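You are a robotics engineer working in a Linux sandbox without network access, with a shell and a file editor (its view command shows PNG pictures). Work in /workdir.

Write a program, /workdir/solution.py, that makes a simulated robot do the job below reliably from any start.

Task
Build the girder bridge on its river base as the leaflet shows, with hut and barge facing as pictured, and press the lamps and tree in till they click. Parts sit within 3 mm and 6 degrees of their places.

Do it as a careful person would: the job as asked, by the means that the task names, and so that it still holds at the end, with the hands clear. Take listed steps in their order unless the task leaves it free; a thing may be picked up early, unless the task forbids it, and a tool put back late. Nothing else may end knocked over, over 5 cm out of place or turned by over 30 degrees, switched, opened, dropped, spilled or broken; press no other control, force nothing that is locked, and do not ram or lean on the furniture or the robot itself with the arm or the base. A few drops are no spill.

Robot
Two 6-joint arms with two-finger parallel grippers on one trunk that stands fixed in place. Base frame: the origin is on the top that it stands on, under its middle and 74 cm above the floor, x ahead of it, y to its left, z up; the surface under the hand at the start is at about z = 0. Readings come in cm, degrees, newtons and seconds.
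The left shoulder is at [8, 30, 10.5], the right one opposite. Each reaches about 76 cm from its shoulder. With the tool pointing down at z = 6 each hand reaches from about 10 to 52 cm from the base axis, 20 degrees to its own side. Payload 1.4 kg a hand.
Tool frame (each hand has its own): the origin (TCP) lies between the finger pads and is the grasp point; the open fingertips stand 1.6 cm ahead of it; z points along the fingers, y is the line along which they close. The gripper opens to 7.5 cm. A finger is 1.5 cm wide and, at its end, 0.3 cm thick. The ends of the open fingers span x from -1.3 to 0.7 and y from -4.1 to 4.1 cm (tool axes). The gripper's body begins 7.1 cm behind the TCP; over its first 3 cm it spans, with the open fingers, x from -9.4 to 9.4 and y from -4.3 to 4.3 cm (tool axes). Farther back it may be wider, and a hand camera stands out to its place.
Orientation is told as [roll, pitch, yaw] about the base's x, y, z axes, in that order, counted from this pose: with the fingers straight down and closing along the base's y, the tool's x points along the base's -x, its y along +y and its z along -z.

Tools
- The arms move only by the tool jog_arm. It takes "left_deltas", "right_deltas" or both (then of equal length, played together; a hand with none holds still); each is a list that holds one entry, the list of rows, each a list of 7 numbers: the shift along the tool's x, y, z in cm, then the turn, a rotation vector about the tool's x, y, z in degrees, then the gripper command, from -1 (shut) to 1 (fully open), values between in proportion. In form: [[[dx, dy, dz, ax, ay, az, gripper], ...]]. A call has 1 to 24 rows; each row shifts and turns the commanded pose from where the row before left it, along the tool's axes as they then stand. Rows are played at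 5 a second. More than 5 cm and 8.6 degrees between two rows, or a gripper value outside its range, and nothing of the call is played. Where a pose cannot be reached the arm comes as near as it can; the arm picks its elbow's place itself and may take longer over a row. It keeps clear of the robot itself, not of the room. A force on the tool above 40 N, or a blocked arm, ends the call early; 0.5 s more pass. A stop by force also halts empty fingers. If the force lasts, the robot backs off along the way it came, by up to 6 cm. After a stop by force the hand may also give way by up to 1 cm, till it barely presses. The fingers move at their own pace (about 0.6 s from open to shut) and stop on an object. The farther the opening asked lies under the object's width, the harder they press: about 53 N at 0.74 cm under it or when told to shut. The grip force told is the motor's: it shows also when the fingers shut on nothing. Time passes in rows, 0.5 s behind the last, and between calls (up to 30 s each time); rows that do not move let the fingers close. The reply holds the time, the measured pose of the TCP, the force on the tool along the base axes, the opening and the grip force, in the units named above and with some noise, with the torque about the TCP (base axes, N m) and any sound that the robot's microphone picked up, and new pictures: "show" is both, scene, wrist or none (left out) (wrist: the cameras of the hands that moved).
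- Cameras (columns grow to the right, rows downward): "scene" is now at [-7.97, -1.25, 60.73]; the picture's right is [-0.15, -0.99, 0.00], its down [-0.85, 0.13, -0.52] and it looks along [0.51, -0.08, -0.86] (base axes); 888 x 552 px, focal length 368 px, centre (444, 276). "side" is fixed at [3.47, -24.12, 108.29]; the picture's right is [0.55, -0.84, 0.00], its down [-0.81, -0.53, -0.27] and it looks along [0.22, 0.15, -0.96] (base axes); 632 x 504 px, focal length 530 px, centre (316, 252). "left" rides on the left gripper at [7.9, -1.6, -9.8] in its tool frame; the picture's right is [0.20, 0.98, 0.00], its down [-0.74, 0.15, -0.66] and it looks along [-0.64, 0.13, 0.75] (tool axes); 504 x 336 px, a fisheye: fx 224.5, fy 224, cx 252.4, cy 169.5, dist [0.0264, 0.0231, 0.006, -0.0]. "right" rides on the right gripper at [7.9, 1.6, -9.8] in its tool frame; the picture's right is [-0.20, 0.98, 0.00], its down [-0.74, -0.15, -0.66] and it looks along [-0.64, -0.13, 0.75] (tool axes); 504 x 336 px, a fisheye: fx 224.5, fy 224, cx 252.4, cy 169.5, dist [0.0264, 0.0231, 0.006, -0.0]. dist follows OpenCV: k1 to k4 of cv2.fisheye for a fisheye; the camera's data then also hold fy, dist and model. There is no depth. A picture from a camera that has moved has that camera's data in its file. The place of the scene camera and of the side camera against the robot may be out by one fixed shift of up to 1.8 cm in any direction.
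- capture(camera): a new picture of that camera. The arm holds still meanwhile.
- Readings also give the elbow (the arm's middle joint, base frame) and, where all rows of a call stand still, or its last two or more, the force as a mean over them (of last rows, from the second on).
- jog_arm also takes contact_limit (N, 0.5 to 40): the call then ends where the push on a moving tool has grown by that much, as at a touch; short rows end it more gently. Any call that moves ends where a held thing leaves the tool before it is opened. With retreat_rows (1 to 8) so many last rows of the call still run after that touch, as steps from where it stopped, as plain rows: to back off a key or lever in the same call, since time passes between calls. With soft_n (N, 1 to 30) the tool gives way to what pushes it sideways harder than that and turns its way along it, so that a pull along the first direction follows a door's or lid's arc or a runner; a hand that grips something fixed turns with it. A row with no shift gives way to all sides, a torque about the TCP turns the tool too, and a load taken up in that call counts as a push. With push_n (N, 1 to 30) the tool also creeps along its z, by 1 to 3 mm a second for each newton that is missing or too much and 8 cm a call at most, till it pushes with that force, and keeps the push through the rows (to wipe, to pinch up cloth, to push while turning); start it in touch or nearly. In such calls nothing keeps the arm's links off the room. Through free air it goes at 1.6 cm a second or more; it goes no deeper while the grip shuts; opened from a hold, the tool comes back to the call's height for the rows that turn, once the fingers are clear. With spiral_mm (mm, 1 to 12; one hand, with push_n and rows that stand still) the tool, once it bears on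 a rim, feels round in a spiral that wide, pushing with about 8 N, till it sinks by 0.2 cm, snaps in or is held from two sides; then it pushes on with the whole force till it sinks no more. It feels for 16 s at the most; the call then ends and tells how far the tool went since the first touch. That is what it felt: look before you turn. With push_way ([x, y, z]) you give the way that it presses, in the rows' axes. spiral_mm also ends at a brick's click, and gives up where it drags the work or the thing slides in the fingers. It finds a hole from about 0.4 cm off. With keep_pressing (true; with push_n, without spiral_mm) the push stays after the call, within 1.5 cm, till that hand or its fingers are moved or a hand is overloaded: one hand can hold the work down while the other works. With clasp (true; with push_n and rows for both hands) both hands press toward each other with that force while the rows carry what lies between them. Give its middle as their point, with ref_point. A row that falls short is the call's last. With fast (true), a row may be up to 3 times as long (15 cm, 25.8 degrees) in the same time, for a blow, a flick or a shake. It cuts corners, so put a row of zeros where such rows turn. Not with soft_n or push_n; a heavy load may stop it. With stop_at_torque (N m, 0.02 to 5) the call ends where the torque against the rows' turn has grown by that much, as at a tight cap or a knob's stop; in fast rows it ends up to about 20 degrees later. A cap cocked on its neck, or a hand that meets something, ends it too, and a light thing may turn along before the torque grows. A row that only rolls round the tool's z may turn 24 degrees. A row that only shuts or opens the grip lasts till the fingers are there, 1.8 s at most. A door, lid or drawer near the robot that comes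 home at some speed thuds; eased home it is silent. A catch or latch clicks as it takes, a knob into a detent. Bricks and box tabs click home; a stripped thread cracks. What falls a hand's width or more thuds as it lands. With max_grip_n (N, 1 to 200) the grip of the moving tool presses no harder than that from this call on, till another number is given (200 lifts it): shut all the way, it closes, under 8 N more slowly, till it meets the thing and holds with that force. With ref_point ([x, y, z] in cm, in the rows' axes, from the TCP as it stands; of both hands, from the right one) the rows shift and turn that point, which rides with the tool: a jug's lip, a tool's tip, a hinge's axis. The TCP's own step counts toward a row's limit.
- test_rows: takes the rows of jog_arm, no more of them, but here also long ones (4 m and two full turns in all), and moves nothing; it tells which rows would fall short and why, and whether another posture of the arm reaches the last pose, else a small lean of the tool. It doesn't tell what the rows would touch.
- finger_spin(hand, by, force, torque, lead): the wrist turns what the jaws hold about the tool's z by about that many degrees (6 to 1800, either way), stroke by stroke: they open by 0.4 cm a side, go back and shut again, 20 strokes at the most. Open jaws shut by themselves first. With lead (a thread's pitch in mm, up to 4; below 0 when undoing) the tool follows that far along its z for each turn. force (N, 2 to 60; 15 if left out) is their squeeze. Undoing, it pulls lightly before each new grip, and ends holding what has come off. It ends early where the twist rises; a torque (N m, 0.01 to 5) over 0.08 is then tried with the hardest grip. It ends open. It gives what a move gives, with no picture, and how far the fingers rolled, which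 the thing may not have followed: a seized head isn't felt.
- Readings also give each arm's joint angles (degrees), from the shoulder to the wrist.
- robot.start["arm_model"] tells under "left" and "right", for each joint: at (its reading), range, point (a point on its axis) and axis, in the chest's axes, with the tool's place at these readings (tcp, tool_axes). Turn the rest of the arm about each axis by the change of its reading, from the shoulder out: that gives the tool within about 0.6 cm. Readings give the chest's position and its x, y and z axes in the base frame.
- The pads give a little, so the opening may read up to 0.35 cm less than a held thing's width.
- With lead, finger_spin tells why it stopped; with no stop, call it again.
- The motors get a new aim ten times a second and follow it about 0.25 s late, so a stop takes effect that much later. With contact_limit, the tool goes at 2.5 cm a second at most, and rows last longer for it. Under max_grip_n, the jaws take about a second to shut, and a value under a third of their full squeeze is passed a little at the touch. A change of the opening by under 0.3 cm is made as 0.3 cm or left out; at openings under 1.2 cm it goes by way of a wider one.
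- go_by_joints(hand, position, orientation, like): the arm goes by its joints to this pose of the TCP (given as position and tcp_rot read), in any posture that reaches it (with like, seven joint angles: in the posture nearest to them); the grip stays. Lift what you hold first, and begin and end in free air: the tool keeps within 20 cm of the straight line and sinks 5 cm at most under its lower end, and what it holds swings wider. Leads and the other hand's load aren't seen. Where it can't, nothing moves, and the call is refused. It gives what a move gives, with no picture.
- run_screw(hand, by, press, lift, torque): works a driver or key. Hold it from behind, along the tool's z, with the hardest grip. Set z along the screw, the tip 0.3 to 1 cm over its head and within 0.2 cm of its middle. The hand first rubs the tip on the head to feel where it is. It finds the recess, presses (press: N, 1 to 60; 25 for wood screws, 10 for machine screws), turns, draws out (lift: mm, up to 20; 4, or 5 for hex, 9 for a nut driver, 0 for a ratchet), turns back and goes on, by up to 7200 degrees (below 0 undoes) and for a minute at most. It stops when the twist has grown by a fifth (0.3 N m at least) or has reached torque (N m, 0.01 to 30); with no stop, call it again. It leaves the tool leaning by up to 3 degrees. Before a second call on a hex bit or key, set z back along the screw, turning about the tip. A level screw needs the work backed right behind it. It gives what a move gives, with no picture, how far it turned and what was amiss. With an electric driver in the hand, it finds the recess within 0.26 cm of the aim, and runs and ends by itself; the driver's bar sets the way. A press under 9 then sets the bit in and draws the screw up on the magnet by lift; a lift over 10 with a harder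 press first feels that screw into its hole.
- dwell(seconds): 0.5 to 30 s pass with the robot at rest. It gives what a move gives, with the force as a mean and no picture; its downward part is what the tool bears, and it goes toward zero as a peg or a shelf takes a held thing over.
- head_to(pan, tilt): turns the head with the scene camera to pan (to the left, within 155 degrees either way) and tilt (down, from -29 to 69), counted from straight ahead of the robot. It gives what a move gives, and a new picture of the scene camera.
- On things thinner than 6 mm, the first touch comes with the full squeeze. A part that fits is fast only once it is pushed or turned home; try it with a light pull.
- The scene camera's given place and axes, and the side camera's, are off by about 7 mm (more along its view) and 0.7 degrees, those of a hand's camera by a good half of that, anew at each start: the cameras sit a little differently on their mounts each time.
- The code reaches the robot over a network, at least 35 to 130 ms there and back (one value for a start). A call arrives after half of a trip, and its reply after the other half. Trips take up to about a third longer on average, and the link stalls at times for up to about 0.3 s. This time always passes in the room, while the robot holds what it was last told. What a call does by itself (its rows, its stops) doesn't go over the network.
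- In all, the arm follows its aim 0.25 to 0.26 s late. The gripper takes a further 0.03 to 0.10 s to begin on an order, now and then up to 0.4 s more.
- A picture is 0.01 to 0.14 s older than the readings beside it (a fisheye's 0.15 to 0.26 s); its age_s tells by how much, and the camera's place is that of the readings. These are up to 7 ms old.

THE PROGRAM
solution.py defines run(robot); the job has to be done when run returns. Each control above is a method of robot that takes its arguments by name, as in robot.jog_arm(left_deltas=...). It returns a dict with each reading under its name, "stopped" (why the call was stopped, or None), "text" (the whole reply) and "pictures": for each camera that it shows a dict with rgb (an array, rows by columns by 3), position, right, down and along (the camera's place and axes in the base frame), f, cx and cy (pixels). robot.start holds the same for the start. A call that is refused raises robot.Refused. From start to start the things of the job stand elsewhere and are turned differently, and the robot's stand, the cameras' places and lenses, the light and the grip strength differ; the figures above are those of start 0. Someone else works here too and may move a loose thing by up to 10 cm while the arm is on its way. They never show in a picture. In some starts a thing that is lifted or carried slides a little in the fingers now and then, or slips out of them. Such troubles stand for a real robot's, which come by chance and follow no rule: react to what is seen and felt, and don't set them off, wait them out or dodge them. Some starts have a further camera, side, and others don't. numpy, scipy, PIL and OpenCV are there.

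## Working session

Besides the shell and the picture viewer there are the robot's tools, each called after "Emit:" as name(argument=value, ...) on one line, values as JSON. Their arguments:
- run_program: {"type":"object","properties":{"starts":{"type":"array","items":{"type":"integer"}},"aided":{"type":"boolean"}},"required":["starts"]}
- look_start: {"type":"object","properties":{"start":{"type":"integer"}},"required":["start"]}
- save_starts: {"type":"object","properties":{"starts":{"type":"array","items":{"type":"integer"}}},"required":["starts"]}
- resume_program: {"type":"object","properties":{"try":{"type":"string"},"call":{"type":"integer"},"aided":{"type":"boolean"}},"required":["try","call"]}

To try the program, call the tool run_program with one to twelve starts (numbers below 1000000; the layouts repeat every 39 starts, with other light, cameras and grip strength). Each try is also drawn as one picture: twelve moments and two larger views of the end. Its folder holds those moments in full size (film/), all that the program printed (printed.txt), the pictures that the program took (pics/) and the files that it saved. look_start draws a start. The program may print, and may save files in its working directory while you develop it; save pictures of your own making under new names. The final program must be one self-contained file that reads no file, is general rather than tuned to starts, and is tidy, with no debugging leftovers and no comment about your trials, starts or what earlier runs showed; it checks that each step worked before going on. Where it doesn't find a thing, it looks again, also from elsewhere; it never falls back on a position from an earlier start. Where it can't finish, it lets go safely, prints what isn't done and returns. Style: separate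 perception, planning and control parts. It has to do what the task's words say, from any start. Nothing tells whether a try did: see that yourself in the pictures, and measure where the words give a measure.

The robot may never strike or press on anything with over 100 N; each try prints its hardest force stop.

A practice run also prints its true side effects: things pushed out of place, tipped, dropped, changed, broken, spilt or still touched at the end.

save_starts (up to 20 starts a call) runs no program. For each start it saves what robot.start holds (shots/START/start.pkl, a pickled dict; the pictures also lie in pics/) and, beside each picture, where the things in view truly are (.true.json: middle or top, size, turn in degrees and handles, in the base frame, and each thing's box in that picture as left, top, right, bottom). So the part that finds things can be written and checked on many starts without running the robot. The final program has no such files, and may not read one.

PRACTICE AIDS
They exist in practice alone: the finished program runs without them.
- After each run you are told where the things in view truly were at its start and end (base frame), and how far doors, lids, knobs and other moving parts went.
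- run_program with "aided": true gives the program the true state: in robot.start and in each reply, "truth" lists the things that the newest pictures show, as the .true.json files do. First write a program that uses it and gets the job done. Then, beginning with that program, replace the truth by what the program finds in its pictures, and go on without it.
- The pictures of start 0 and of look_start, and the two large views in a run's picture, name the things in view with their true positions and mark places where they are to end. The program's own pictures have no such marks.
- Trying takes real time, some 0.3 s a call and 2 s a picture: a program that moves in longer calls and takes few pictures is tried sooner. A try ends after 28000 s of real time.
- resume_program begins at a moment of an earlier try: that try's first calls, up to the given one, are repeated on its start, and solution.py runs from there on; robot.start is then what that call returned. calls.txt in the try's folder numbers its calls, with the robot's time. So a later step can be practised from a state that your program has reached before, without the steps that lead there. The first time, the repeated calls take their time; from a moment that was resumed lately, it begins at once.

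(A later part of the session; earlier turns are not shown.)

```bash
cd /workdir/src; cat c_arm.py c_world.py d_view.py
```

```text
class Arm:
    """Kinematics of one arm, with a model of how far it truly is from what its motors tell.

    The error model is a shift and turn of the arm's foot, an offset and a sag for each joint, and a shift and
    turn of the camera on its mount. It is learned from pictures of the base and of the arm's own fingers.
    """

    UPPER, FORE, KINK, WRIST = 26.4, math.hypot(24.5, 6), math.atan2(6, 24.5), 7.4
    TOOL = np.array([4.4, 0, 16.63])
    MASSES = ((1, (0, 0, 13.2), 1.2), (2, (-3, 0, 12.2), 1.0), (3, (0, 0, 2.2), 0.45), (4, (0, 0, 0), 0.4),
              (5, (-4, 0, -10), 0.8))
    FOOT, OFFSET, SAG, MOUNT = slice(0, 6), slice(6, 12), slice(12, 18), slice(18, 24)
    USUAL = np.concatenate([[0, 0, 0, 0, -DEG, 0], np.array([0, 0.6, -0.6, 0, 0, 0]) * DEG,
                            np.array([0, 0.035, 0.09, 0.25, 0.95, 1.0]) * DEG, np.zeros(6)])
    SPREAD = np.concatenate([[1.2, 1.2, 0.3], np.array([0.3, 0.4, 0.5]) * DEG,
                             np.array([0.8, 0.5, 0.5, 2, 2.5, 2]) * DEG,
                             np.array([0.01, 0.02, 0.06, 0.1, 0.3, 1.0]) * DEG, [0.4] * 3, [0.5 * DEG] * 3])

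    def __init__(self, hand, told_mount):
        self.hand, self.side, self.told_mount = hand, 1 if hand == "left" else -1, told_mount
        self.stand, self.parked = np.eye(4), np.array([85 * self.side, 12, 70, 70, 0, 0]) * DEG
        self.joints, self.gap, self.load, self.hold = np.zeros(6), WIDEST, None, np.eye(4)
        self.foot = shift(5.98, 30 * self.side + 0.01, 10.5)
        self.low = np.array([-173 if hand == "left" else -148, -88, 30, -88, -88, -118]) * DEG
        self.high = np.array([148 if hand == "left" else 173, 118, 175, 88, 88, 118]) * DEG
        self.errors = self.USUAL.copy()
        self.sightings, self.finger_sightings = [], []
        self.covariance = np.diag(self.SPREAD ** 2)

    def told_links(self, joints):
        """The frames of the six links, the last one being the tool's, for one or many sets of joint angles."""
        q = np.moveaxis(np.asarray(joints, float), -1, 0)
        steps = (turn(2, q[0]), shift(x=2) @ turn(1, q[1]), shift(z=self.UPPER) @ turn(1, q[2]),
                 shift(-6, 0, 24.5) @ turn(1, q[3]), shift(z=self.WRIST) @ turn(0, q[4]),
                 turn(2, q[5]) @ shift(*self.TOOL))
        return np.stack(list(itertools.accumulate(steps, np.matmul, initial=self.foot))[1:], axis=-3)

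    def told_tool(self, joints):
        return self.told_links(joints)[..., 5, :, :]

    def told_joints(self, tool):
        """Inverse kinematics for one or many poses; not-a-number where the pose is too far."""
        rotation = tool[..., :3, :3]
        centre = tool[..., :3, 3] - rotation @ self.TOOL - self.foot[:3, 3]
        swing = np.arctan2(centre[..., 1], centre[..., 0])
        local = turn(2, -swing)[..., :3, :3] @ rotation
        lean = -np.arcsin(np.clip(local[..., 1, 2], -1, 1))
        pitch = np.arctan2(local[..., 0, 2], local[..., 2, 2]) % (2 * math.pi)
        rest = (turn(0, -lean) @ turn(1, -pitch))[..., :3, :3] @ local
        out = np.hypot(centre[..., 0], centre[..., 1]) - 2 - self.WRIST * np.sin(pitch)
        up = centre[..., 2] - self.WRIST * np.cos(pitch)
        cosine = (out ** 2 + up ** 2 - self.UPPER ** 2 - self.FORE ** 2) / (2 * self.UPPER * self.FORE)
        elbow = np.arccos(np.where(np.abs(cosine) < 1, cosine, np.nan))
        shoulder = np.arctan2(out, up) - np.arctan2(self.FORE * np.sin(elbow), self.UPPER + self.FORE * cosine)
        return np.stack([swing, shoulder, elbow + self.KINK, pitch - shoulder - elbow - self.KINK, lean,
                         np.arctan2(rest[..., 1, 0], rest[..., 0, 0])], axis=-1)

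    def _slack(self, joints, errors):
        """True minus told joint angles."""
        links = self.told_links(joints)
        torque, weight, moment = np.zeros(np.shape(joints)), 0.0, 0.0
        for number, place, mass in self.MASSES[::-1]:
            link = links[..., number, :3, :]
            weight, moment = weight + 0.098 * mass, moment + 0.098 * mass * (link @ (*place, 1))
            lever, axis = moment - weight * link[..., 3], link[..., (2, 1, 1, 1, 0, 2)[number]]
            torque[..., number] = lever[..., 0] * axis[..., 1] - lever[..., 1] * axis[..., 0]
        return errors[self.OFFSET] + errors[self.SAG] * torque

    def _stand(self, errors):
        return self.stand @ self.foot @ twist(errors[self.FOOT]) @ inverse(self.foot)

    def links(self, joints, errors=None):
        """Where the links truly are at these told joint angles."""
        errors = self.errors if errors is None else errors
        return self._stand(errors) @ self.told_links(joints + self._slack(joints, errors))

    @property
    def tool(self):
        return self.links(self.joints)[5]

    def frames(self, joints, gap):
        """The poses of the links, the camera, the two fingers and the load for many sets of joint angles.

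        Two more follow: where, seen from the hand, the robot takes its own base and this arm's upper link to be.
        """
        links, told = self.links(joints), self.told_links(joints)
        believed = links[:, 5:] @ inverse(told[:, 5:])
        riders = links[:, 5:] @ np.array([self.mount, np.eye(4), np.eye(4), self.hold])
        riders[:, 1:3, :3, 3] += riders[:, 1:3, :3, 1] * np.reshape(gap, (-1, 1, 1)) * [[0.5], [-0.5]]
        return np.concatenate([links, riders, believed, believed @ told[:, 1:2]], axis=1)

    def bodies(self, joints=None):
        return list(zip(ARM_SHAPES, self.frames(np.array([self.joints if joints is None else joints]), self.gap)[0]))

    def joints_for(self, tool):
        """The told joint angles at which the tool truly has this pose."""
        true = self.told_joints(inverse(self._stand(self.errors)) @ tool)
        return true - self._slack(true - self.errors[self.OFFSET], self.errors)

    def leeway(self, joints):
        """The angle left to the nearest joint limit, or to where the wrist comes over the first joint's axis."""
        slants = np.cumsum(joints[..., 1:4], axis=-1) - (0, self.KINK, 0)
        off_axis = (np.sin(slants) @ (self.UPPER, self.FORE, self.WRIST) - 3) / self.FORE
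        to_limit = np.minimum(joints - self.low, self.high - joints).min(axis=-1)
        return np.nan_to_num(np.minimum(to_limit, off_axis), nan=-1.0)

    @property
    def mount(self):
        return self.told_mount @ twist(self.errors[self.MOUNT])

    def _camera(self, joints, errors):
        return self.links(joints, errors)[..., 5, :, :] @ self.told_mount @ twist(errors[self.MOUNT])

    def _camera_slopes(self, joints):
        """The camera poses, and how they move in their own axes with each error."""
        poses = self._camera(joints, self.errors)
        moved = [small_twist(inverse(poses) @ self._camera(joints, self.errors + step)) / 1e-5
                 for step in np.eye(len(self.errors)) * 1e-5]
        return poses, np.stack(moved, axis=-1)

    def camera_doubt(self):
        """The covariance of the camera's present pose in its own axes."""
        slopes = self._camera_slopes(self.joints)[1]
        return slopes @ self.covariance @ slopes.T + doubt_of(0.05, 0.1)

    def learn_camera(self, seen_pose, information):
        """Takes in where a picture shows the camera to be; information is in the camera's axes."""
        weight = np.linalg.inv(np.linalg.inv(information / 2 + np.eye(6) * 1e-3) + doubt_of(0.04, 0.06))
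        self.sightings = [old for old in self.sightings if np.abs(old[0] - self.joints).max() > 4 * DEG]
        self.sightings.append((self.joints, seen_pose, weight))
        self._solve()

    def learn_mount(self, seen_mount, information):
        """Takes in where a picture shows the camera to sit against the fingers."""
        weight = np.linalg.inv(np.linalg.inv(information / 4 + np.eye(6) * 1e-3) + doubt_of(0.06, 0.15))
        self.finger_sightings.append((untwist(inverse(self.told_mount) @ seen_mount), weight))
        self._solve()

    def _solve(self):
        """Robust least squares over all sightings."""
        for _ in range(6):
            terms = [(np.eye(24)[self.MOUNT], seen - self.errors[self.MOUNT], weight)
                     for seen, weight in self.finger_sightings]
            if self.sightings:
                joints, seen, weights = (np.array(column) for column in zip(*self.sightings))
                poses, slopes = self._camera_slopes(joints)
                terms += zip(slopes, small_twist(inverse(poses) @ seen), weights)
            information, pull = np.diag(self.SPREAD ** -2), (self.USUAL - self.errors) / self.SPREAD ** 2
            for slopes, miss, weight in terms:
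                weighted = slopes.T @ weight / math.sqrt(1 + miss @ weight @ miss / 12)
                information, pull = information + weighted @ slopes, pull + weighted @ miss
            self.covariance = np.linalg.inv(information)
            step = self.covariance @ pull
            self.errors = self.errors + step
            if step @ pull < 0.3:
                break



class Part:
    """A part that has been sighted. It is sure once a close look has confirmed it.

    slack is how far off its pose may be, seat where it has been built in, clarity how well the head's camera last
    saw it, and views are the close looks that it has had while in doubt.
    """

    def __init__(self, kind, pose):
        self.kind, self.pose, self.clarity = kind, pose, 0.0
        self.question()

    def question(self):
        self.sure, self.slack, self.seat, self.views = False, 1.0, None, []

    def settle_in(self, seat):
        self.pose, self.seat, self.slack = seat.pose, seat, 0.05

    @property
    def centre(self):
        return apply(self.pose, self.kind.shape.centre)


class World:
    """All that is known of the room.

    stand is the robot's base frame, and head what turns the told pose of the head's camera into its true one.
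    While parts are sought (wary), all the air just above the table counts as taken.
    """

    LOW_AIR = casing((300, 300, (0, 10)))

    def __init__(self, arms):
        self.arms, self.parts, self.wary = arms, [], True
        self.stand, self.head = np.eye(4), None

    def place_robot(self, stand):
        self.stand = stand
        for arm in self.arms:
            arm.stand = stand

    def fixtures(self):
        trunk = self.stand @ shift(*np.mean([arm.errors[:2] for arm in self.arms], axis=0))
        return (BENCH + [(shape, trunk @ pose) for shape, pose in TRUNK]
                + [(ARM_FOOT, self.stand @ shift(*arm.foot[:2, 3] + arm.errors[:2])) for arm in self.arms])

    def bodies(self, without=()):
        """Everything that shows in pictures, but for the given arms, parts and shapes."""
        return ([body for arm in self.arms if arm not in without for body in arm.bodies() if body[0] not in without]
                + [(part.kind.shape, part.pose) for part in self.parts if part not in without]
                + [body for body in self.fixtures() if body[0] not in without])

    def obstacles(self, without=(), parked=False):
        """Everything that an arm can run into, as (shape, pose, padding), with the arms as they are or parked."""
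        return ([(*body, 0.0) for body in self.fixtures() + [(self.LOW_AIR, np.eye(4))] * self.wary if body[0] not in without]
                + [(*body, 0.5) for arm in self.arms if arm not in without
                   for body in arm.bodies(arm.parked if parked else None)]
                + [(part.kind.shape, part.pose, part.slack) for part in self.parts if part not in without])

    def loose(self, kind=None):
        return [part for part in self.parts if part.sure and part.seat is None and kind in (None, part.kind)]

    def doubtful(self):
        return [part for part in self.parts if not part.sure]

    def seated(self, seat):
        return next((part for part in self.parts if part.seat is seat), None)

    def holder(self, part):
        return next((arm for arm in self.arms if arm.load is part), None)

    def vacant(self, slot, but_for=()):
        return all(distance(part.pose[:3, 3], slot[:3, 3]) > 1.8 for part in self.parts if part not in but_for)

    def missing(self):
        """The kinds of which fewer are sure than the bridge needs."""
        sure = [part.kind for part in self.parts if part.sure]
        return [kind for kind in KINDS if sure.count(kind) < sum(seat.kind is kind for seat in SEATS)]

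# ======================================================================================================
# Perception
# ======================================================================================================

class View:
    """One picture with its lens and the pose from which it was taken."""

    OPPONENT = np.array([[0.58, 0.58, 0.58], [1.2, -1.2, 0.0], [0.7, 0.7, -1.4]], np.float32)

    def __init__(self, picture):
        self.rgb = np.asarray(picture["rgb"], np.uint8)
        self.size = np.array(self.rgb.shape[1::-1])
        self.focal = np.array([picture["f"], picture.get("fy", picture["f"])], float)
        self.middle = np.array([picture["cx"], picture["cy"]], float) - 0.5
        self.fisheye = picture.get("model") == "fisheye"
        self.angles = np.linspace(0, 1.5, 1500)
        if self.fisheye:
            self.radii = self.angles * np.polyval([*picture["dist"][3::-1], 1], self.angles ** 2)
        else:
            self.radii = np.tan(self.angles)
        left, _, right = np.linalg.svd(np.array([picture["right"], picture["down"], picture["along"]], float).T)
        self.pose, self.doubt = frame(left @ right, picture["position"]), doubt_of(1.2, 0.8)
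        self.kit, self.anchored = np.eye(4), False

    @property
    def eye(self):
        return self.pose[:3, 3]

    def project(self, points):
        local = (points - self.eye) @ self.pose[:3, :3]
        off_axis = np.hypot(local[..., 0], local[..., 1]) + 1e-9
        radius = np.interp(np.arctan2(off_axis, local[..., 2]), self.angles, self.radii)
        return local[..., :2] * (radius / off_axis)[..., None] * self.focal + self.middle

    def rays(self, pixels):
        flat = (pixels - self.middle) / self.focal
        radius = np.hypot(flat[..., 0], flat[..., 1]) + 1e-9
        angle = np.interp(radius, self.radii, self.angles)
        local = np.concatenate([flat * (np.sin(angle) / radius)[..., None], np.cos(angle)[..., None]], axis=-1)
        return local @ self.pose[:3, :3].T

    def covers(self, pixels, margin=3.0):
        inside = np.all((pixels > margin) & (pixels < self.size - 1 - margin), axis=-1)
        if self.fisheye:
            inside &= np.linalg.norm(pixels - self.middle, axis=-1) < self.size[0] / 2 - margin
        return inside

    def sample(self, pixels, blur=0.0):
        image = self.rgb.astype(np.float32)
        if blur > 0:
            image = cv2.GaussianBlur(image, (0, 0), blur)
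        return cv2.remap(image, pixels.astype(np.float32), None, cv2.INTER_CUBIC, borderMode=cv2.BORDER_REPLICATE)


def shade(paint, upward):
    """The colour that a paint is expected to have on a face of that slope."""
    light = np.clip(upward, 0, 1)[..., None] ** 0.8
    return COLOURS[paint, 0] * light + COLOURS[paint, 1] * (1 - light)


class Edges:
    """The visible edges of one body in one view, and how well the picture matches each at offsets across it."""

    TAPS, REACH = 10, 16
    SMOOTH = cv2.getGaussianKernel(7, 1.35).T.astype(np.float32)

    def __init__(self, view, shape, pose, others, coarseness=1.0, most=420):
        self.step = 0.5 * coarseness
        bodies = shape.bodies(pose) + others
        self.members = len(bodies) - len(others)
        local, along = self._spread(view, shape, pose, bodies, coarseness, most)
        self.count = len(local)
        if not self.count:
            return
        pixels = view.project(apply(pose, local))
        tangent = unit(view.project(apply(pose, local + 0.01 * along)) - pixels)
        normal = np.stack([-tangent[:, 1], tangent[:, 0]], axis=1)
        expected, usable = self._expect(view, bodies, pixels, normal)
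        self.count = int(usable.sum())
        if not self.count:
            return
        self.source, self.share = self.source[usable], self.share[usable]
        local, self.pixels, self.normal = local[usable], pixels[usable], normal[usable]
        self.match = self._compare(view, expected[usable], tangent[usable], coarseness)
        moved = view.project(apply(pose, local[:, None] + 0.01 * np.eye(3))) - self.pixels[:, None]
        slope = np.einsum("nij,nj->ni", moved, self.normal) / 0.01
        self.jacobian = np.hstack([slope, np.cross(local, slope)])
        self.weight = 1 / (1 + np.bincount(self.source)[self.source] / 14)

    def _spread(self, view, shape, pose, bodies, coarseness, most):
        """Points evenly spread over the edges that the camera can see."""
        sight = apply(inverse(pose), view.eye) - shape.edges.mean(axis=1)
        facing = np.einsum("nij,nj->ni", shape.edge_normals, sight) >= 0
        sharp = np.einsum("ni,ni->n", shape.edge_normals[:, 0], shape.edge_normals[:, 1]) < 0.8
        along = shape.edges[:, 1] - shape.edges[:, 0]
        length = np.linalg.norm(np.cross(along, sight), axis=1) / np.sum(sight ** 2, axis=1) * view.focal[0]
        length = np.minimum(length, 900) * (facing.any(axis=1) & (sharp | ~facing.all(axis=1)))
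        counts = np.floor(length / (3.0 * coarseness) + 0.4).astype(int)
        source = np.repeat(np.arange(len(counts)), counts)
        share = (np.arange(len(source)) - (np.cumsum(counts) - counts)[source] + 0.5) / counts[source]
        local = shape.edges[source, 0] + share[:, None] * along[source]
        points = apply(pose, local)
        keep = np.flatnonzero(view.covers(view.project(points), 3 * coarseness))
        sight = points[keep] - view.eye
        distance = np.linalg.norm(sight, axis=1)
        keep = keep[cast(bodies, view.eye, sight / distance[:, None])[0] * (distance - 0.03) < 1]
        self.thinning = max(len(keep) / most, 1)
        if len(keep) > most:
            keep = keep[np.linspace(0, len(keep) - 1, most).astype(int)]
        self.source, self.share = source[keep], share[keep]
        return local[keep], unit(along[source[keep]])

    def _expect(self, view, bodies, pixels, normal):
        """The colour steps that the body's own edges should make along a short line across each point."""
        across = (np.arange(self.TAPS) - (self.TAPS - 1) / 2) * self.step
        rays = view.rays(pixels[:, None] + across[:, None] * normal[:, None]).reshape(-1, 3)
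        nearness, owner, paint, facing = cast(bodies, view.eye, rays)
        nearness, owner, paint, upward = (a.reshape(-1, self.TAPS) for a in (nearness, owner, paint, facing[:, 2]))
        own = (owner >= 0) & (owner < self.members)
        steps = np.diff(shade(paint, upward) @ View.OPPONENT.T, axis=1)
        distance = 1 / (nearness + 1e-6) - 0.25 * own
        steps *= np.where(distance[:, 1:] < distance[:, :-1], own[:, 1:], own[:, :-1])[..., None]
        usable = np.linalg.norm(steps[:, self.TAPS // 2 - 1], axis=1) > 22
        padded = np.pad(steps, ((0, 0), (1, 1), (0, 0))).astype(np.float32)
        return cv2.filter2D(padded, -1, self.SMOOTH, borderType=cv2.BORDER_CONSTANT), usable

    def _compare(self, view, expected, tangent, coarseness):
        """The match at each offset. A step between other colours, as shadows make them, counts for less."""
        width = expected.shape[1]
        half = self.REACH + (width + 1) // 2
        across = (np.arange(2 * half) - half + 0.5) * self.step
        lines = self.pixels[:, None] + across[:, None] * self.normal[:, None]
        sideways = np.array([-1.0, 0, 1.0])[:, None, None, None] * coarseness * tangent[:, None]
        colours = view.sample((lines + sideways).reshape(-1, 2 * half, 2), 0.55 * math.sqrt(coarseness ** 2 - 1))
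        steps = np.diff(colours.reshape(3, -1, 2 * half, 3).mean(axis=0) @ View.OPPONENT.T, axis=1)
        taper = np.hanning(width + 4)[2:-2].astype(np.float32)
        windows = np.lib.stride_tricks.sliding_window_view
        product = np.einsum("nocw,nwc->no", windows(steps, width, axis=1), expected * taper[:, None])
        seen = windows(np.sum(steps ** 2, axis=2), width, axis=1) @ taper
        wanted = (np.sum(expected ** 2, axis=2) @ taper)[:, None]
        as_painted = np.maximum(product / np.sqrt(wanted * (seen + 25 + 0.05 * wanted)), 0) ** 2
        bump = np.pad(self.SMOOTH[0], 2)
        any_step = np.sum((windows(steps, width, axis=1) @ (bump * taper)) ** 2, axis=2) / (bump ** 2 @ taper)
        return as_painted + 0.6 * np.maximum(any_step / (seen + 25) - as_painted, 0)

    def score(self, twists, blur):
        """How well the picture agrees with each of many small moves of the body."""
        table = cv2.GaussianBlur(self.match, (0, 1), blur) * (1 + blur / 2.5) ** 0.8 if blur else self.match
        table = np.pad(table, ((0, 0), (1, 1)), constant_values=0.1)
        offsets = (twists @ self.jacobian.T / self.step + self.REACH + 1.5).astype(int)
        return table.ravel()[np.clip(offsets, 0, table.shape[1] - 1) + np.arange(self.count) * table.shape[1]] @ self.weight

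    def peaks(self, move):
        """For each point: the offset in pixels of the nearest matching edge, and how far it is to be trusted."""
        aim = self.jacobian @ move / self.step + self.REACH
        before, here, after = self.match[:, :-2], self.match[:, 1:-1], self.match[:, 2:]
        bend = np.minimum(before + after - 2 * here, -1e-6)
        place = np.arange(1, 2 * self.REACH) + np.clip((before - after) / (2 * bend), -1, 1)
        trust = ((here >= before) & (here > after)) * here / (1 + ((place - aim[:, None]) / 1.8) ** 2) ** 2
        rows, best = np.arange(self.count), trust.argmax(axis=1)
        return (place[rows, best] - self.REACH) * self.step, trust[rows, best]


class Fit:
    """A body's pose fitted to its edges in some views, starting from a guess and that guess's covariance.

    sights are (view, other bodies) pairs. The result has pose, information (what the pictures alone tell,
    in the body's axes), covariance, quality (0 to 1) and support (the number of edge points).
    """

    PIXEL_NOISE = 0.5

    def __init__(self, shape, guess, doubt, sights, levels=(1.0, 1.0), start=None, most=420):
        self.pose = guess if start is None else start
        self.information, self.covariance, self.quality, self.support = np.zeros((6, 6)), doubt, 0.0, 0
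        self.pull = np.zeros(6)
        stiffness = np.linalg.inv(doubt)
        for number, level in enumerate(levels):
            found = [Edges(view, shape, self.pose, others, level, most) for view, others in sights]
            self.edges = [edges for edges in found if edges.count]
            self.support = sum(edges.count * edges.thinning for edges in self.edges)
            if self.support < 6:
                self.quality = 0.0
                continue
            home = untwist(inverse(self.pose) @ guess)
            searching = number == 0 or level != levels[number - 1]
            move = self._search(home, doubt * 0.3 ** number, stiffness) if searching else np.zeros(6)
            self.pose = self.pose @ twist(self._settle(move, home, stiffness))

    def _search(self, home, doubt, stiffness):
        """A narrowing random search for the move that suits the pictures best."""
        mean, spread = np.zeros(6), doubt
        for blur in (3.0, 2.2, 1.5, 1.0, 0.6):
            moves = mean + RANDOM.standard_normal((260, 6)) @ np.linalg.cholesky(spread).T
            moves[0], moves[1] = mean, 0
            scores = sum(edges.score(moves, blur) for edges in self.edges)
            scores -= 0.25 * np.sum((moves - home) @ stiffness * (moves - home), axis=1)
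            best = moves[np.argsort(-scores)[:16]]
            mean = best[:5].mean(axis=0)
            spread = (best - mean).T @ (best - mean) / len(best) + 0.02 * spread
        return best[0]

    def _settle(self, move, home, stiffness):
        """Robust least squares on the nearest matching edges."""
        for _ in range(5):
            information, pull, agreement, total = np.zeros((6, 6)), np.zeros(6), 0.0, 0.0
            for edges in self.edges:
                offsets, trust = edges.peaks(move)
                weighted = edges.jacobian.T * (trust * edges.weight / (2 * edges.step * self.PIXEL_NOISE) ** 2)
                information, pull = information + weighted @ edges.jacobian, pull + weighted @ offsets
                agreement, total = agreement + trust @ edges.weight, total + edges.weight.sum()
            self.covariance = np.linalg.inv(information + stiffness)
            move = self.covariance @ (pull + stiffness @ home)
        self.information, self.pull, self.quality = information, pull - information @ move, agreement / total
        return move
```

```bash
cd /workdir/src; cat e_track.py f_find.py
```

```text
LANDMARKS = Group([(shape, np.eye(4)) for shape in (BASE, RACKS, BOARD)])

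SEEN = 0.35


def carried(doubt, pose, into):
    """A covariance given in the axes of one pose, in the axes of another."""
    carry = adjoint(inverse(into) @ pose)
    return carry @ doubt @ carry.T


def blur_levels(view, doubt, pose, radius):
    """The scales, coarse to fine, at which edges must be sought for a body whose pose has this covariance."""
    reach = math.sqrt(np.trace(doubt[:3, :3]) + radius ** 2 * np.trace(doubt[3:, 3:]) / 3)
    pixels = reach / np.linalg.norm(pose[:3, 3] - view.eye) * view.focal[0]
    return (5, 3, 1.7, 1, 1) if pixels > 11 else (3, 1.7, 1, 1) if pixels > 6 else (1.7, 1, 1)


def fit_landmarks(world, view):
    """Fits base, racks and board; the result is the identity if the view's pose is right. None if they don't show."""
    sights = [(view, world.bodies([shape for shape, _ in LANDMARKS.members]))]
    rough = math.sqrt(np.trace(view.doubt[3:, 3:]) + np.trace(view.doubt[:3, :3]) / 600) * view.focal[0] > 3.5
    fits = [Fit(LANDMARKS, np.eye(4), carried(2 * view.doubt, view.pose, np.eye(4)), sights,
                (5, 3, 1.7, 1, 1) if rough else (2, 1, 1), most=520) for _ in range(3 if rough else 1)]
    best = max(fits, key=lambda fit: fit.quality)
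    return best if best.quality > 0.42 and best.support > 120 else None


def scene_view(world, picture):
    """The view for a picture of the head's camera, or None. The first one that shows the kit places the robot."""
    view, first = View(picture), world.head is None
    told = view.pose
    if first:
        kit = find_kit(view)
        if kit is None:
            return None
        world.place_robot(inverse(kit))
    view.pose, view.doubt = (world.stand @ told, doubt_of(1.4, 0.9)) if first else (world.head @ told, doubt_of(0.3, 0.4))
    fit = fit_landmarks(world, view)
    if fit:
        view.pose, view.doubt = inverse(fit.pose) @ view.pose, doubt_of(0.1, 0.15)
        world.head = view.pose @ inverse(told)
        if first:
            yaw = turn(2, untwist(world.head)[5])
            world.place_robot(shift(*(view.eye - apply(yaw, told[:3, 3]))[:2]) @ yaw)
    return None if world.head is None else view


def wrist_view(world, arm, picture, bent=False):
    """The view for a picture of a hand's camera. Unless a push bends the arm, it improves the model of its errors."""
    view = View(picture)
    if not arm.finger_sightings:
        arm.told_mount = inverse(arm.told_tool(arm.joints)) @ view.pose
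    arm.joints = arm.told_joints(view.pose @ inverse(arm.told_mount))
    view.pose, view.doubt = arm.tool @ arm.mount, arm.camera_doubt()
    if arm.load:
        arm.load.pose = arm.tool @ arm.hold
    elif len(arm.finger_sightings) < 10:
        fingers = Group([(shape, inverse(arm.tool) @ pose) for shape, pose in arm.bodies() if shape in FINGERS])
        doubt = carried(2 * arm.covariance[Arm.MOUNT, Arm.MOUNT] + doubt_of(0.05, 0.1), view.pose, arm.tool)
        fit = Fit(fingers, arm.tool, doubt, [(view, world.bodies(FINGERS))], (4, 2, 1, 1))
        if fit.quality > 0.5:
            seen = inverse(fit.pose) @ view.pose
            arm.learn_mount(seen, adjoint(seen).T @ fit.information @ adjoint(seen))
            view.pose, view.doubt = arm.tool @ arm.mount, arm.camera_doubt()
    view.doubt = view.doubt + bent * doubt_of(0.12, 0.6)
    fit = fit_landmarks(world, view)
    if fit:
        seen = inverse(fit.pose) @ view.pose
        if not bent:
            arm.learn_camera(seen, adjoint(seen).T @ fit.information @ adjoint(seen))
        view.pose, view.doubt = arm.tool @ arm.mount, carried(2 * fit.covariance, np.eye(4), seen)
        view.kit, view.anchored = view.pose @ inverse(seen), True
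        if arm.load:
            arm.load.pose = arm.tool @ arm.hold
    return view


def refit_resting(world, part, view, slide=0.4, spin=5.0):
    """Measures anew a part that rests near its known pose, or is in the other hand. Tells whether it was seen."""
    guess, holder = view.kit @ part.pose, world.holder(part)
    level = any(abs(guess[2, :3] @ (rest @ twin)[2, :3]) > 0.998 for rest in part.kind.rests
                for twin in part.kind.symmetries)
    rise, tip = (slide, spin) if holder else (0.1, 1.5) if level else (0.2, 3.0)
    doubt = carried(doubt_of((slide, slide, rise), (tip, tip, spin)), shift(*part.centre), guess)
    fit = fit_part(part.kind, guess, doubt + carried(view.doubt, view.pose, guess), view, world.bodies([part]), 2)
    if fit.quality > SEEN:
        part.pose, part.slack = fit.pose, min(part.slack, 0.2)
        if holder:
            holder.hold = inverse(holder.tool) @ fit.pose
    return fit.quality > SEEN


def fit_part(kind, guess, doubt, view, others, tries=1, most=420):
    if kind.round:
        doubt = doubt * np.outer(*[(1, 1, 1, 1, 1, 0.01)] * 2)
    levels = blur_levels(view, doubt, guess, kind.shape.radius)
    fits = [Fit(kind.shape, guess, doubt, [(view, others)], levels, most=most) for _ in range(tries)]
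    return max(fits, key=lambda fit: fit.quality)


def refit_held(world, arm, view):
    """Measures how the part sits in the fingers. Tells whether it was seen.

    It is taken to have slid only if that suits the picture clearly better.
    """
    guess, bodies, best = arm.tool @ arm.hold, world.bodies([arm.load]), None
    for slide, swing, tries, margin in ((0.1, (1, 2, 1), 1, 0), (0.4, (1, 9, 1), 2, 0.06), (1.0, (1, 22, 1), 5, 0.1),
                                        (0.4, (5, 12, 15), 3, 0.12)):
        if best is None or best.quality < arm.load.clarity - margin:
            doubt = carried(doubt_of((slide, 0.05, slide), swing), arm.tool @ shift(*FINGERTIP), guess)
            fit = fit_part(arm.load.kind, guess, doubt, view, bodies, tries)
            best = fit if best is None or fit.quality > best.quality + margin else best
    seen = best.quality > SEEN - 0.03
    if seen:
        arm.load.pose, arm.load.clarity, arm.hold = best.pose, max(best.quality, 0.5), inverse(arm.tool) @ best.pose
    return seen


def seat_offset(world, seat, pose, view):
    """How what carries a part in this pose, in a seat or else in the rack, lies against the plan in this view."""
    hosts = [world.seated(host) for host in seat.hosts] if seat else []
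    members = [(host.kind.shape, host.pose) for host in hosts] or [(BASE if seat else RACKS, np.eye(4))]
    carriers, guess = Group([(shape, inverse(pose) @ place) for shape, place in members]), view.kit @ pose
    doubt = carried(view.doubt, view.pose, guess) + doubt_of((0.08, 0.08, 0.03), (0.2, 0.2, 0.8))
    fit = Fit(carriers, guess, doubt, [(view, world.bodies(hosts or [members[0][0]]))], (1.5, 1, 1))
    return fit.pose @ inverse(pose) if fit.quality > 0.42 and fit.support > 40 else view.kit


def misfit(kind, pose, target):
    """How far a part's foot is beside its place, and how far its lowest and highest corner are above it."""
    foot = kind.shape.points[kind.shape.points[:, 2] < 0.01]
    offsets = apply(kind.nearest_twin(pose, target), foot) - apply(target, foot)
    return np.abs(offsets[:, :2]).max(), offsets[:, 2].min(), offsets[:, 2].max()


def lies_at(kind, pose, target, tolerance):
    return (distance(apply(pose, kind.shape.centre), apply(target, kind.shape.centre)) < tolerance
            and angle_between(kind.nearest_twin(pose, target), target) < 6 * DEG)


def is_seated(world, part, seat, view):
    """Whether a view shows a part to sit in its seat, and the right way round."""
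    kind, target = part.kind, seat_offset(world, seat, seat.pose, view) @ seat.pose
    fit = fit_part(kind, target, doubt_of(0.2, 2.5), view, world.bodies([part]), 2)
    if fit.quality < SEEN or not lies_at(kind, fit.pose, target, 0.28):
        return False
    if len(kind.symmetries) > 1:
        return True
    patch = Patch.around(world, view, apply(target, kind.shape.centre), [part])
    right, wrong = (Sighting(patch, kind, pose, 0.4).score for pose in (fit.pose, target @ turn(2, math.pi)))
    return wrong < (0.85 if kind is HUT else 1) * right
def tones(rgb):
    """Colours as lightness and two tints, on a scale on which brighter or tinted light is a mere offset."""
    return (np.log(np.maximum(rgb, 0) + 40) @ (View.OPPONENT.T * (1, 1.6, 1.6))).astype(np.float32)


def detail(image):
    """A picture in tones without its finest grain and most of its slow changes of lightness, which may be shadows."""
    fine, coarse = (cv2.GaussianBlur(image, (size, size), 0, borderType=cv2.BORDER_CONSTANT) for size in (3, 13))
    return fine - coarse * np.float32([0.75, 0, 0])


def grid(rows, columns, depth):
    return np.stack(np.broadcast_arrays(rows[:, None], columns, depth), axis=-1).astype(float)


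def find_kit(view):
    """The kit's rough pose in the frame of the view's pose, from the colours of river, banks and board; or None."""
    plan, above = grid(np.arange(-20, 10), np.arange(-30, 31), BASE_TOP), 900 * UP
    _, _, paint, normal = cast(BENCH[:3], above, unit(plan - above).reshape(-1, 3))
    wanted = tones(shade(paint, normal[:, 2])).reshape(plan.shape) * np.float32([0.2, 1, 1])
    ground, matches = grid(np.arange(-30, 110), np.arange(-110, 111), BASE_TOP), []
    for yaw in np.arange(-60, 61, 2) * DEG:
        seen = tones(view.sample(view.project(apply(turn(2, yaw), ground)), 1.0)) * np.float32([0.2, 1, 1])
        _, score, _, (column, row) = cv2.minMaxLoc(cv2.matchTemplate(seen, wanted, cv2.TM_CCOEFF_NORMED))
        matches.append((score, turn(2, yaw) @ shift(*ground[row, column] - plan[0, 0])))
    score, pose = max(matches, key=lambda match: match[0])
    return pose if score > 0.5 else None


class Patch:
    """How a picture differs from the bare bench, on the rays through a grid of points.

    Only rays that end on plainly coloured ground count; weight is zero for the others.
    """

    SCALE, PLAY = 3.5, 10

    def __init__(self, world, view, points, without=()):
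        bodies, pixels = world.bodies(without), view.project(points)
        self.view, self.points, self.bodies = view, points, bodies
        _, owner, paint, normal = cast(bodies, view.eye, unit(points - view.eye).reshape(-1, 3))
        ground = np.array([shape in (TABLE, BOARD, BASE, RACKS) for shape, _ in bodies] + [False])[owner]
        paint = np.where(ground & (normal[:, 2] > 0.9), paint, 0).reshape(points.shape[:2]).astype(np.uint8)
        even = cv2.morphologyEx(paint, cv2.MORPH_GRADIENT, np.ones((3, 3))) == 0
        self.weight = (even & (paint > 0) & view.covers(pixels)).astype(np.float32)
        spacing = np.median(np.linalg.norm(np.diff(pixels, axis=1), axis=2))
        excess = tones(view.sample(pixels, 0.35 * spacing))
        for number in np.unique(paint[self.weight > 0]):
            nominal = tones(COLOURS[number, 0])
            excess[paint == number] -= np.median([*excess[(paint == number) & (self.weight > 0)], *[nominal] * 9], axis=0)
        self.excess = detail(excess * self.weight[..., None]) * self.weight[..., None]
        self.ground = COLOURS[np.where(paint > 0, paint, PAINT["table"]), 0]

    @classmethod
    def around(cls, world, view, spot, without=()):
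        steps = np.arange(-44, 45) / cls.SCALE
        return cls(world, view, apply(facing(view.eye, spot), grid(steps, steps, 0)), without)

    def likeness(self, kind, pose):
        """How much of what the patch shows a part in this pose accounts for, and how closely (up to 1)."""
        image = portrait(kind, pose, self.view.eye, self.points)
        wanted, outline = pattern(image, self.ground), cv2.dilate(image[..., 3], np.ones((7, 7)))
        size = math.sqrt(np.vdot(np.sum(wanted ** 2, axis=2), 0.6 * self.weight + 0.4) + 1)
        amount = np.vdot(wanted, self.excess) / size
        seen = np.vdot(np.sum(self.excess ** 2, axis=2), outline)
        return amount, amount / math.sqrt(max(seen, 0.3 * size ** 2))

    def guesses(self, kind, count=4):
        """The likeliest poses of a kind of part near the middle of the patch: score, kind, turn, point on the ray."""
        middle = len(self.points) // 2
        sight = self.points[middle, middle] - self.view.eye
        elevation = round(math.asin(-unit(sight)[2]) / DEG / 10) * 10 * DEG
        poses, images = gallery(kind, elevation, 27 if np.linalg.norm(sight) < 50 else 75)
        ground = self.ground[middle - 8:middle + 9, middle - 8:middle + 9].mean(axis=(0, 1))
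        wanted = unit([pattern(image.astype(np.float32), ground).ravel() for image in images]).astype(np.float32)
        stride = 2 if kind.shape.radius > 5 else 1
        half = images.shape[1] // 2 + stride * self.PLAY
        crop = self.excess[middle - half:middle + half + 1, middle - half:middle + half + 1]
        windows = np.lib.stride_tricks.sliding_window_view(crop, (*images.shape[1:3], 3))[::stride, ::stride]
        scores = wanted @ windows.reshape(-1, wanted.shape[1]).T
        rows, columns = middle + stride * (np.array(np.unravel_index(scores.argmax(axis=1), windows.shape[:2])) - self.PLAY)
        return [(scores[n].max(), kind, turn(2, math.atan2(sight[1], sight[0])) @ poses[n], self.points[rows[n], columns[n]])
                for n in distinct(kind, poses, np.argsort(-scores.max(axis=1))[:30])[:count]]


def distinct(kind, poses, order):
    """Those of the numbered poses that are not turned much like one that comes before them."""
    ranked = poses[order]
    alike = angle_between((ranked[:, None] @ kind.symmetries)[:, None], ranked[:, None]).min(axis=2) < 20 * DEG
    return order[~np.tril(alike, -1).any(axis=1)]


def facing(eye, spot):
    """A frame at the spot that looks away from the eye, with x down and y level."""
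    sight = unit(spot - eye)
    return shift(*spot) @ turn(2, math.atan2(sight[1], sight[0])) @ turn(1, math.acos(sight[2]))


def portrait(kind, pose, eye, points):
    """A part's colour, times the share of each pixel that it covers, and that share."""
    fine = cv2.resize(points, None, fx=2, fy=2)
    _, owner, paint, normal = cast([(kind.shape, pose)], eye, unit(fine - eye).reshape(-1, 3))
    image = np.column_stack([shade(paint, normal[:, 2]), np.ones(len(paint))]) * (owner == 0)[:, None]
    return cv2.resize(image.reshape(*fine.shape[:2], 4).astype(np.float32), points.shape[1::-1])


def pattern(image, ground):
    """What a portrait would add to a patch with this ground."""
    return detail(tones(image[..., :3] + (1 - image[..., 3:]) * ground) - tones(ground))


@functools.lru_cache(50)
def gallery(kind, elevation, remoteness):
    """Portraits of a kind of part in all its resting poses, seen along x from above."""
    half = int(kind.shape.radius * Patch.SCALE) + 3
    steps, eye = np.arange(-half, half + 1) / Patch.SCALE, apply(turn(1, elevation), (-remoteness, 0, 0))
    points, poses = apply(facing(eye, np.zeros(3)), grid(steps, steps, 0)), []
    for rest in kind.rests:
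        turns = len(kind.symmetries) if abs(rest[2, 2]) > 0.99 else 1
        poses += list(turn(2, np.arange(0, 360 / turns, 15) * DEG) @ frame(rest[:3, :3]) @ shift(*-kind.shape.centre))
    return np.array(poses), np.array([portrait(kind, pose, eye, points) for pose in poses], np.float16)


def landed(kind, pose, eye, point):
    """The resting pose of a part that is turned like this and whose centre lies on the ray through a point."""
    for height in (BASE_TOP, BOARD_TOP, 0):
        rise = height + apply(pose, kind.shape.centre)[2] - apply(pose, kind.shape.points)[:, 2].min()
        centre = eye + (point - eye) * (rise - eye[2]) / (point[2] - eye[2])
        if ground_height(*centre[:2]) >= height:
            break
    pose = kind.settled(shift(*centre - apply(pose, kind.shape.centre)) @ pose)
    centre = apply(pose, kind.shape.centre)
    return shift(*eye + (point - eye) * (centre[2] - eye[2]) / (point[2] - eye[2]) - centre) @ pose


def odd_spots(world, view):
    """Places, the most striking first, where the picture shows something that is not known."""
    rows, columns = np.arange(TABLE.low[0] + 2, TABLE.high[0] - 1, 0.4), np.arange(CABLES_Y - 10, TABLE.high[1], 0.4)
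    patch = Patch(world, view, grid(rows, columns, 1.5))
    strength = cv2.GaussianBlur(np.minimum(np.linalg.norm(patch.excess, axis=2), 0.4) ** 2, (0, 0), 4.5)
    peaks = (strength == cv2.dilate(strength, np.ones((11, 11)))) & (strength > 0.008)
    return patch.points[peaks][np.argsort(-strength[peaks])]


def door_agreement(patch, pose):
    """1, or less if the hut's long wall that faces the camera shows a door where this pose has none, or the reverse."""
    eye = apply(inverse(pose), patch.view.eye)
    wall = pose if eye[1] < 0 else pose @ turn(2, math.pi)
    points = apply(wall, [(x, -1.25, z) for x, z in ((-0.75, 1.4), (-0.75, 1.9), (0.2, 1.35), (0.9, 1.3))])
    rays, pixels = points - patch.view.eye, patch.view.project(points)
    clear = cast(patch.bodies + [(HUT.shape, pose)], patch.view.eye, unit(rays))[0] * np.linalg.norm(rays, axis=1) < 1
    if abs(unit(eye)[1]) < 0.35 or np.linalg.norm(eye) > 36 or not np.all(clear & patch.view.covers(pixels)):
        return 1.0
    door, planks = patch.view.sample(pixels[None]).reshape(2, -1).mean(axis=1)
    return np.interp(door / (planks + 1), (0.5, 0.85), (1, 0.7) if eye[1] < 0 else (0.7, 1))


class Sighting:
    """A guess at a resting part, fitted to a picture. trust is how true it looks, score how much it explains."""

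    def __init__(self, patch, kind, guess, freedom=1.0):
        doubt = carried(doubt_of((0.35, 0.35, 0.15), (3.5, 3.5, 6)), shift(*apply(guess, kind.shape.centre)), guess)
        fit = fit_part(kind, guess, doubt * freedom ** 2, patch.view, patch.bodies, most=160)
        amount, likeness = patch.likeness(kind, fit.pose)
        self.kind, self.pose, self.quality, self.likeness = kind, fit.pose, fit.quality, likeness
        self.trust = fit.quality ** 0.65 * max(likeness, 0) ** 0.35 * min(fit.support / 16, 1)
        self.score = amount * self.trust * fit.support ** 0.2 * (1 if guess[2, 2] > 0.8 else 0.92)
        if kind is HUT:
            self.score *= door_agreement(patch, fit.pose)

    def agrees_with(self, other):
        return self.kind is other.kind and angle_between(self.kind.nearest_twin(self.pose, other.pose), other.pose) < 30 * DEG


def slots_for(kind):
    return RACK_SLOTS if kind in GIRDERS else HOLDER_HOLES if kind.round else []


def identify(patch, kinds):
    """Sightings of what may lie on the ground in the middle of a patch."""
    guesses = sorted((guess for kind in kinds for guess in patch.guesses(kind)), key=lambda guess: -guess[0])
    return [Sighting(patch, kind, landed(kind, pose, patch.view.eye, point))
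            for score, kind, pose, point in guesses[:8] if score > max(0.75 * guesses[0][0], 2)]


def discover(world, view, farthest, clutter):
    """Adds to the world, as doubtful parts, whatever in a picture looks like one of the missing ones."""
    def adopt(sightings):
        best = max(sightings, key=lambda sighting: sighting.score, default=None)
        if best and best.trust > 0.37:
            world.parts.append(Part(best.kind, best.pose))
            world.parts[-1].clarity = best.quality

    tried, wanted = list(clutter), world.missing()
    for slot in sorted(RACK_SLOTS + HOLDER_HOLES, key=lambda slot: distance(slot[:3, 3], view.eye)):
        kinds = [kind for kind in wanted if any(slot is other for other in slots_for(kind))]
        if kinds and world.vacant(slot) and distance(slot[:3, 3], view.eye) < farthest:
            patch = Patch.around(world, view, slot[:3, 3])
            adopt(Sighting(patch, kind, slot, 0.4) for kind in kinds)
    while wanted and len(tried) < len(clutter) + 40:
        spot = next((spot for spot in odd_spots(world, view) if distance(spot, view.eye) < farthest
                     and all(distance(spot, other) > 1.5 for other in tried)), None)
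        if spot is None:
            break
        tried.append(spot)
        adopt(identify(Patch.around(world, view, spot), wanted))


def visible_share(world, part, view):
    """How much of a part lies in the picture and is not hidden."""
    points = apply(part.pose, skin(part.kind.shape, 2.0))
    clear = cast(world.bodies([part]), view.eye, unit(points - view.eye))[0] * (distance(points, view.eye) - 1.3) < 1
    return np.mean(clear & view.covers(view.project(points), 12))


def appraise(world, part, view):
    """Weighs all that a doubtful part may be, by this close view and the earlier ones, and takes the likeliest.

    Gives how far that is to be trusted, and by what factor it beats anything else.
    """
    part.views.append(view)
    kinds = world.missing()
    patches = [Patch.around(world, seen, part.centre, [part]) for seen in part.views]
    guesses = [(kind, slot) for kind in kinds for slot in slots_for(kind)
               if distance(slot[:2, 3], part.centre[:2]) < 3.5 and world.vacant(slot, [part])]
    guesses += [(part.kind, part.pose)] * (part.kind in kinds)
    sightings = identify(patches[-1], kinds) + [Sighting(patches[-1], *guess) for guess in guesses]
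    if not sightings:
        return 0.0, 1.0
    first = max(sightings, key=lambda sighting: sighting.score)
    sightings.append(Sighting(patches[-1], first.kind, first.kind.reversed(first.pose)))
    rivals = []
    for sighting in sorted(sightings, key=lambda sighting: -sighting.score):
        if not any(sighting.agrees_with(rival[0]) for rival in rivals):
            rivals.append([sighting] + [Sighting(patch, sighting.kind, sighting.pose) for patch in patches[:-1]])
    scores = np.array([[sighting.score for sighting in rival] for rival in rivals]).sum(axis=1)
    best = rivals[scores.argmax()]
    clearest = max(best, key=lambda sighting: sighting.trust)
    part.kind, part.pose = clearest.kind, clearest.pose
    return np.mean([sighting.trust for sighting in best]), scores.max() / max(0.1, *np.sort(scores)[:-1], 0)


def audit(world, view):
    """Puts in doubt the loose parts that the head's camera no longer sees where they were."""
    for part in world.loose():
        if visible_share(world, part, view) > 0.6:
            fit = fit_part(part.kind, part.pose, doubt_of(0.25, 2), view, world.bodies([part]), most=120)
            if fit.quality < min(0.6 * part.clarity, part.clarity - 0.15):
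                part.question()
            part.clarity = fit.quality
```

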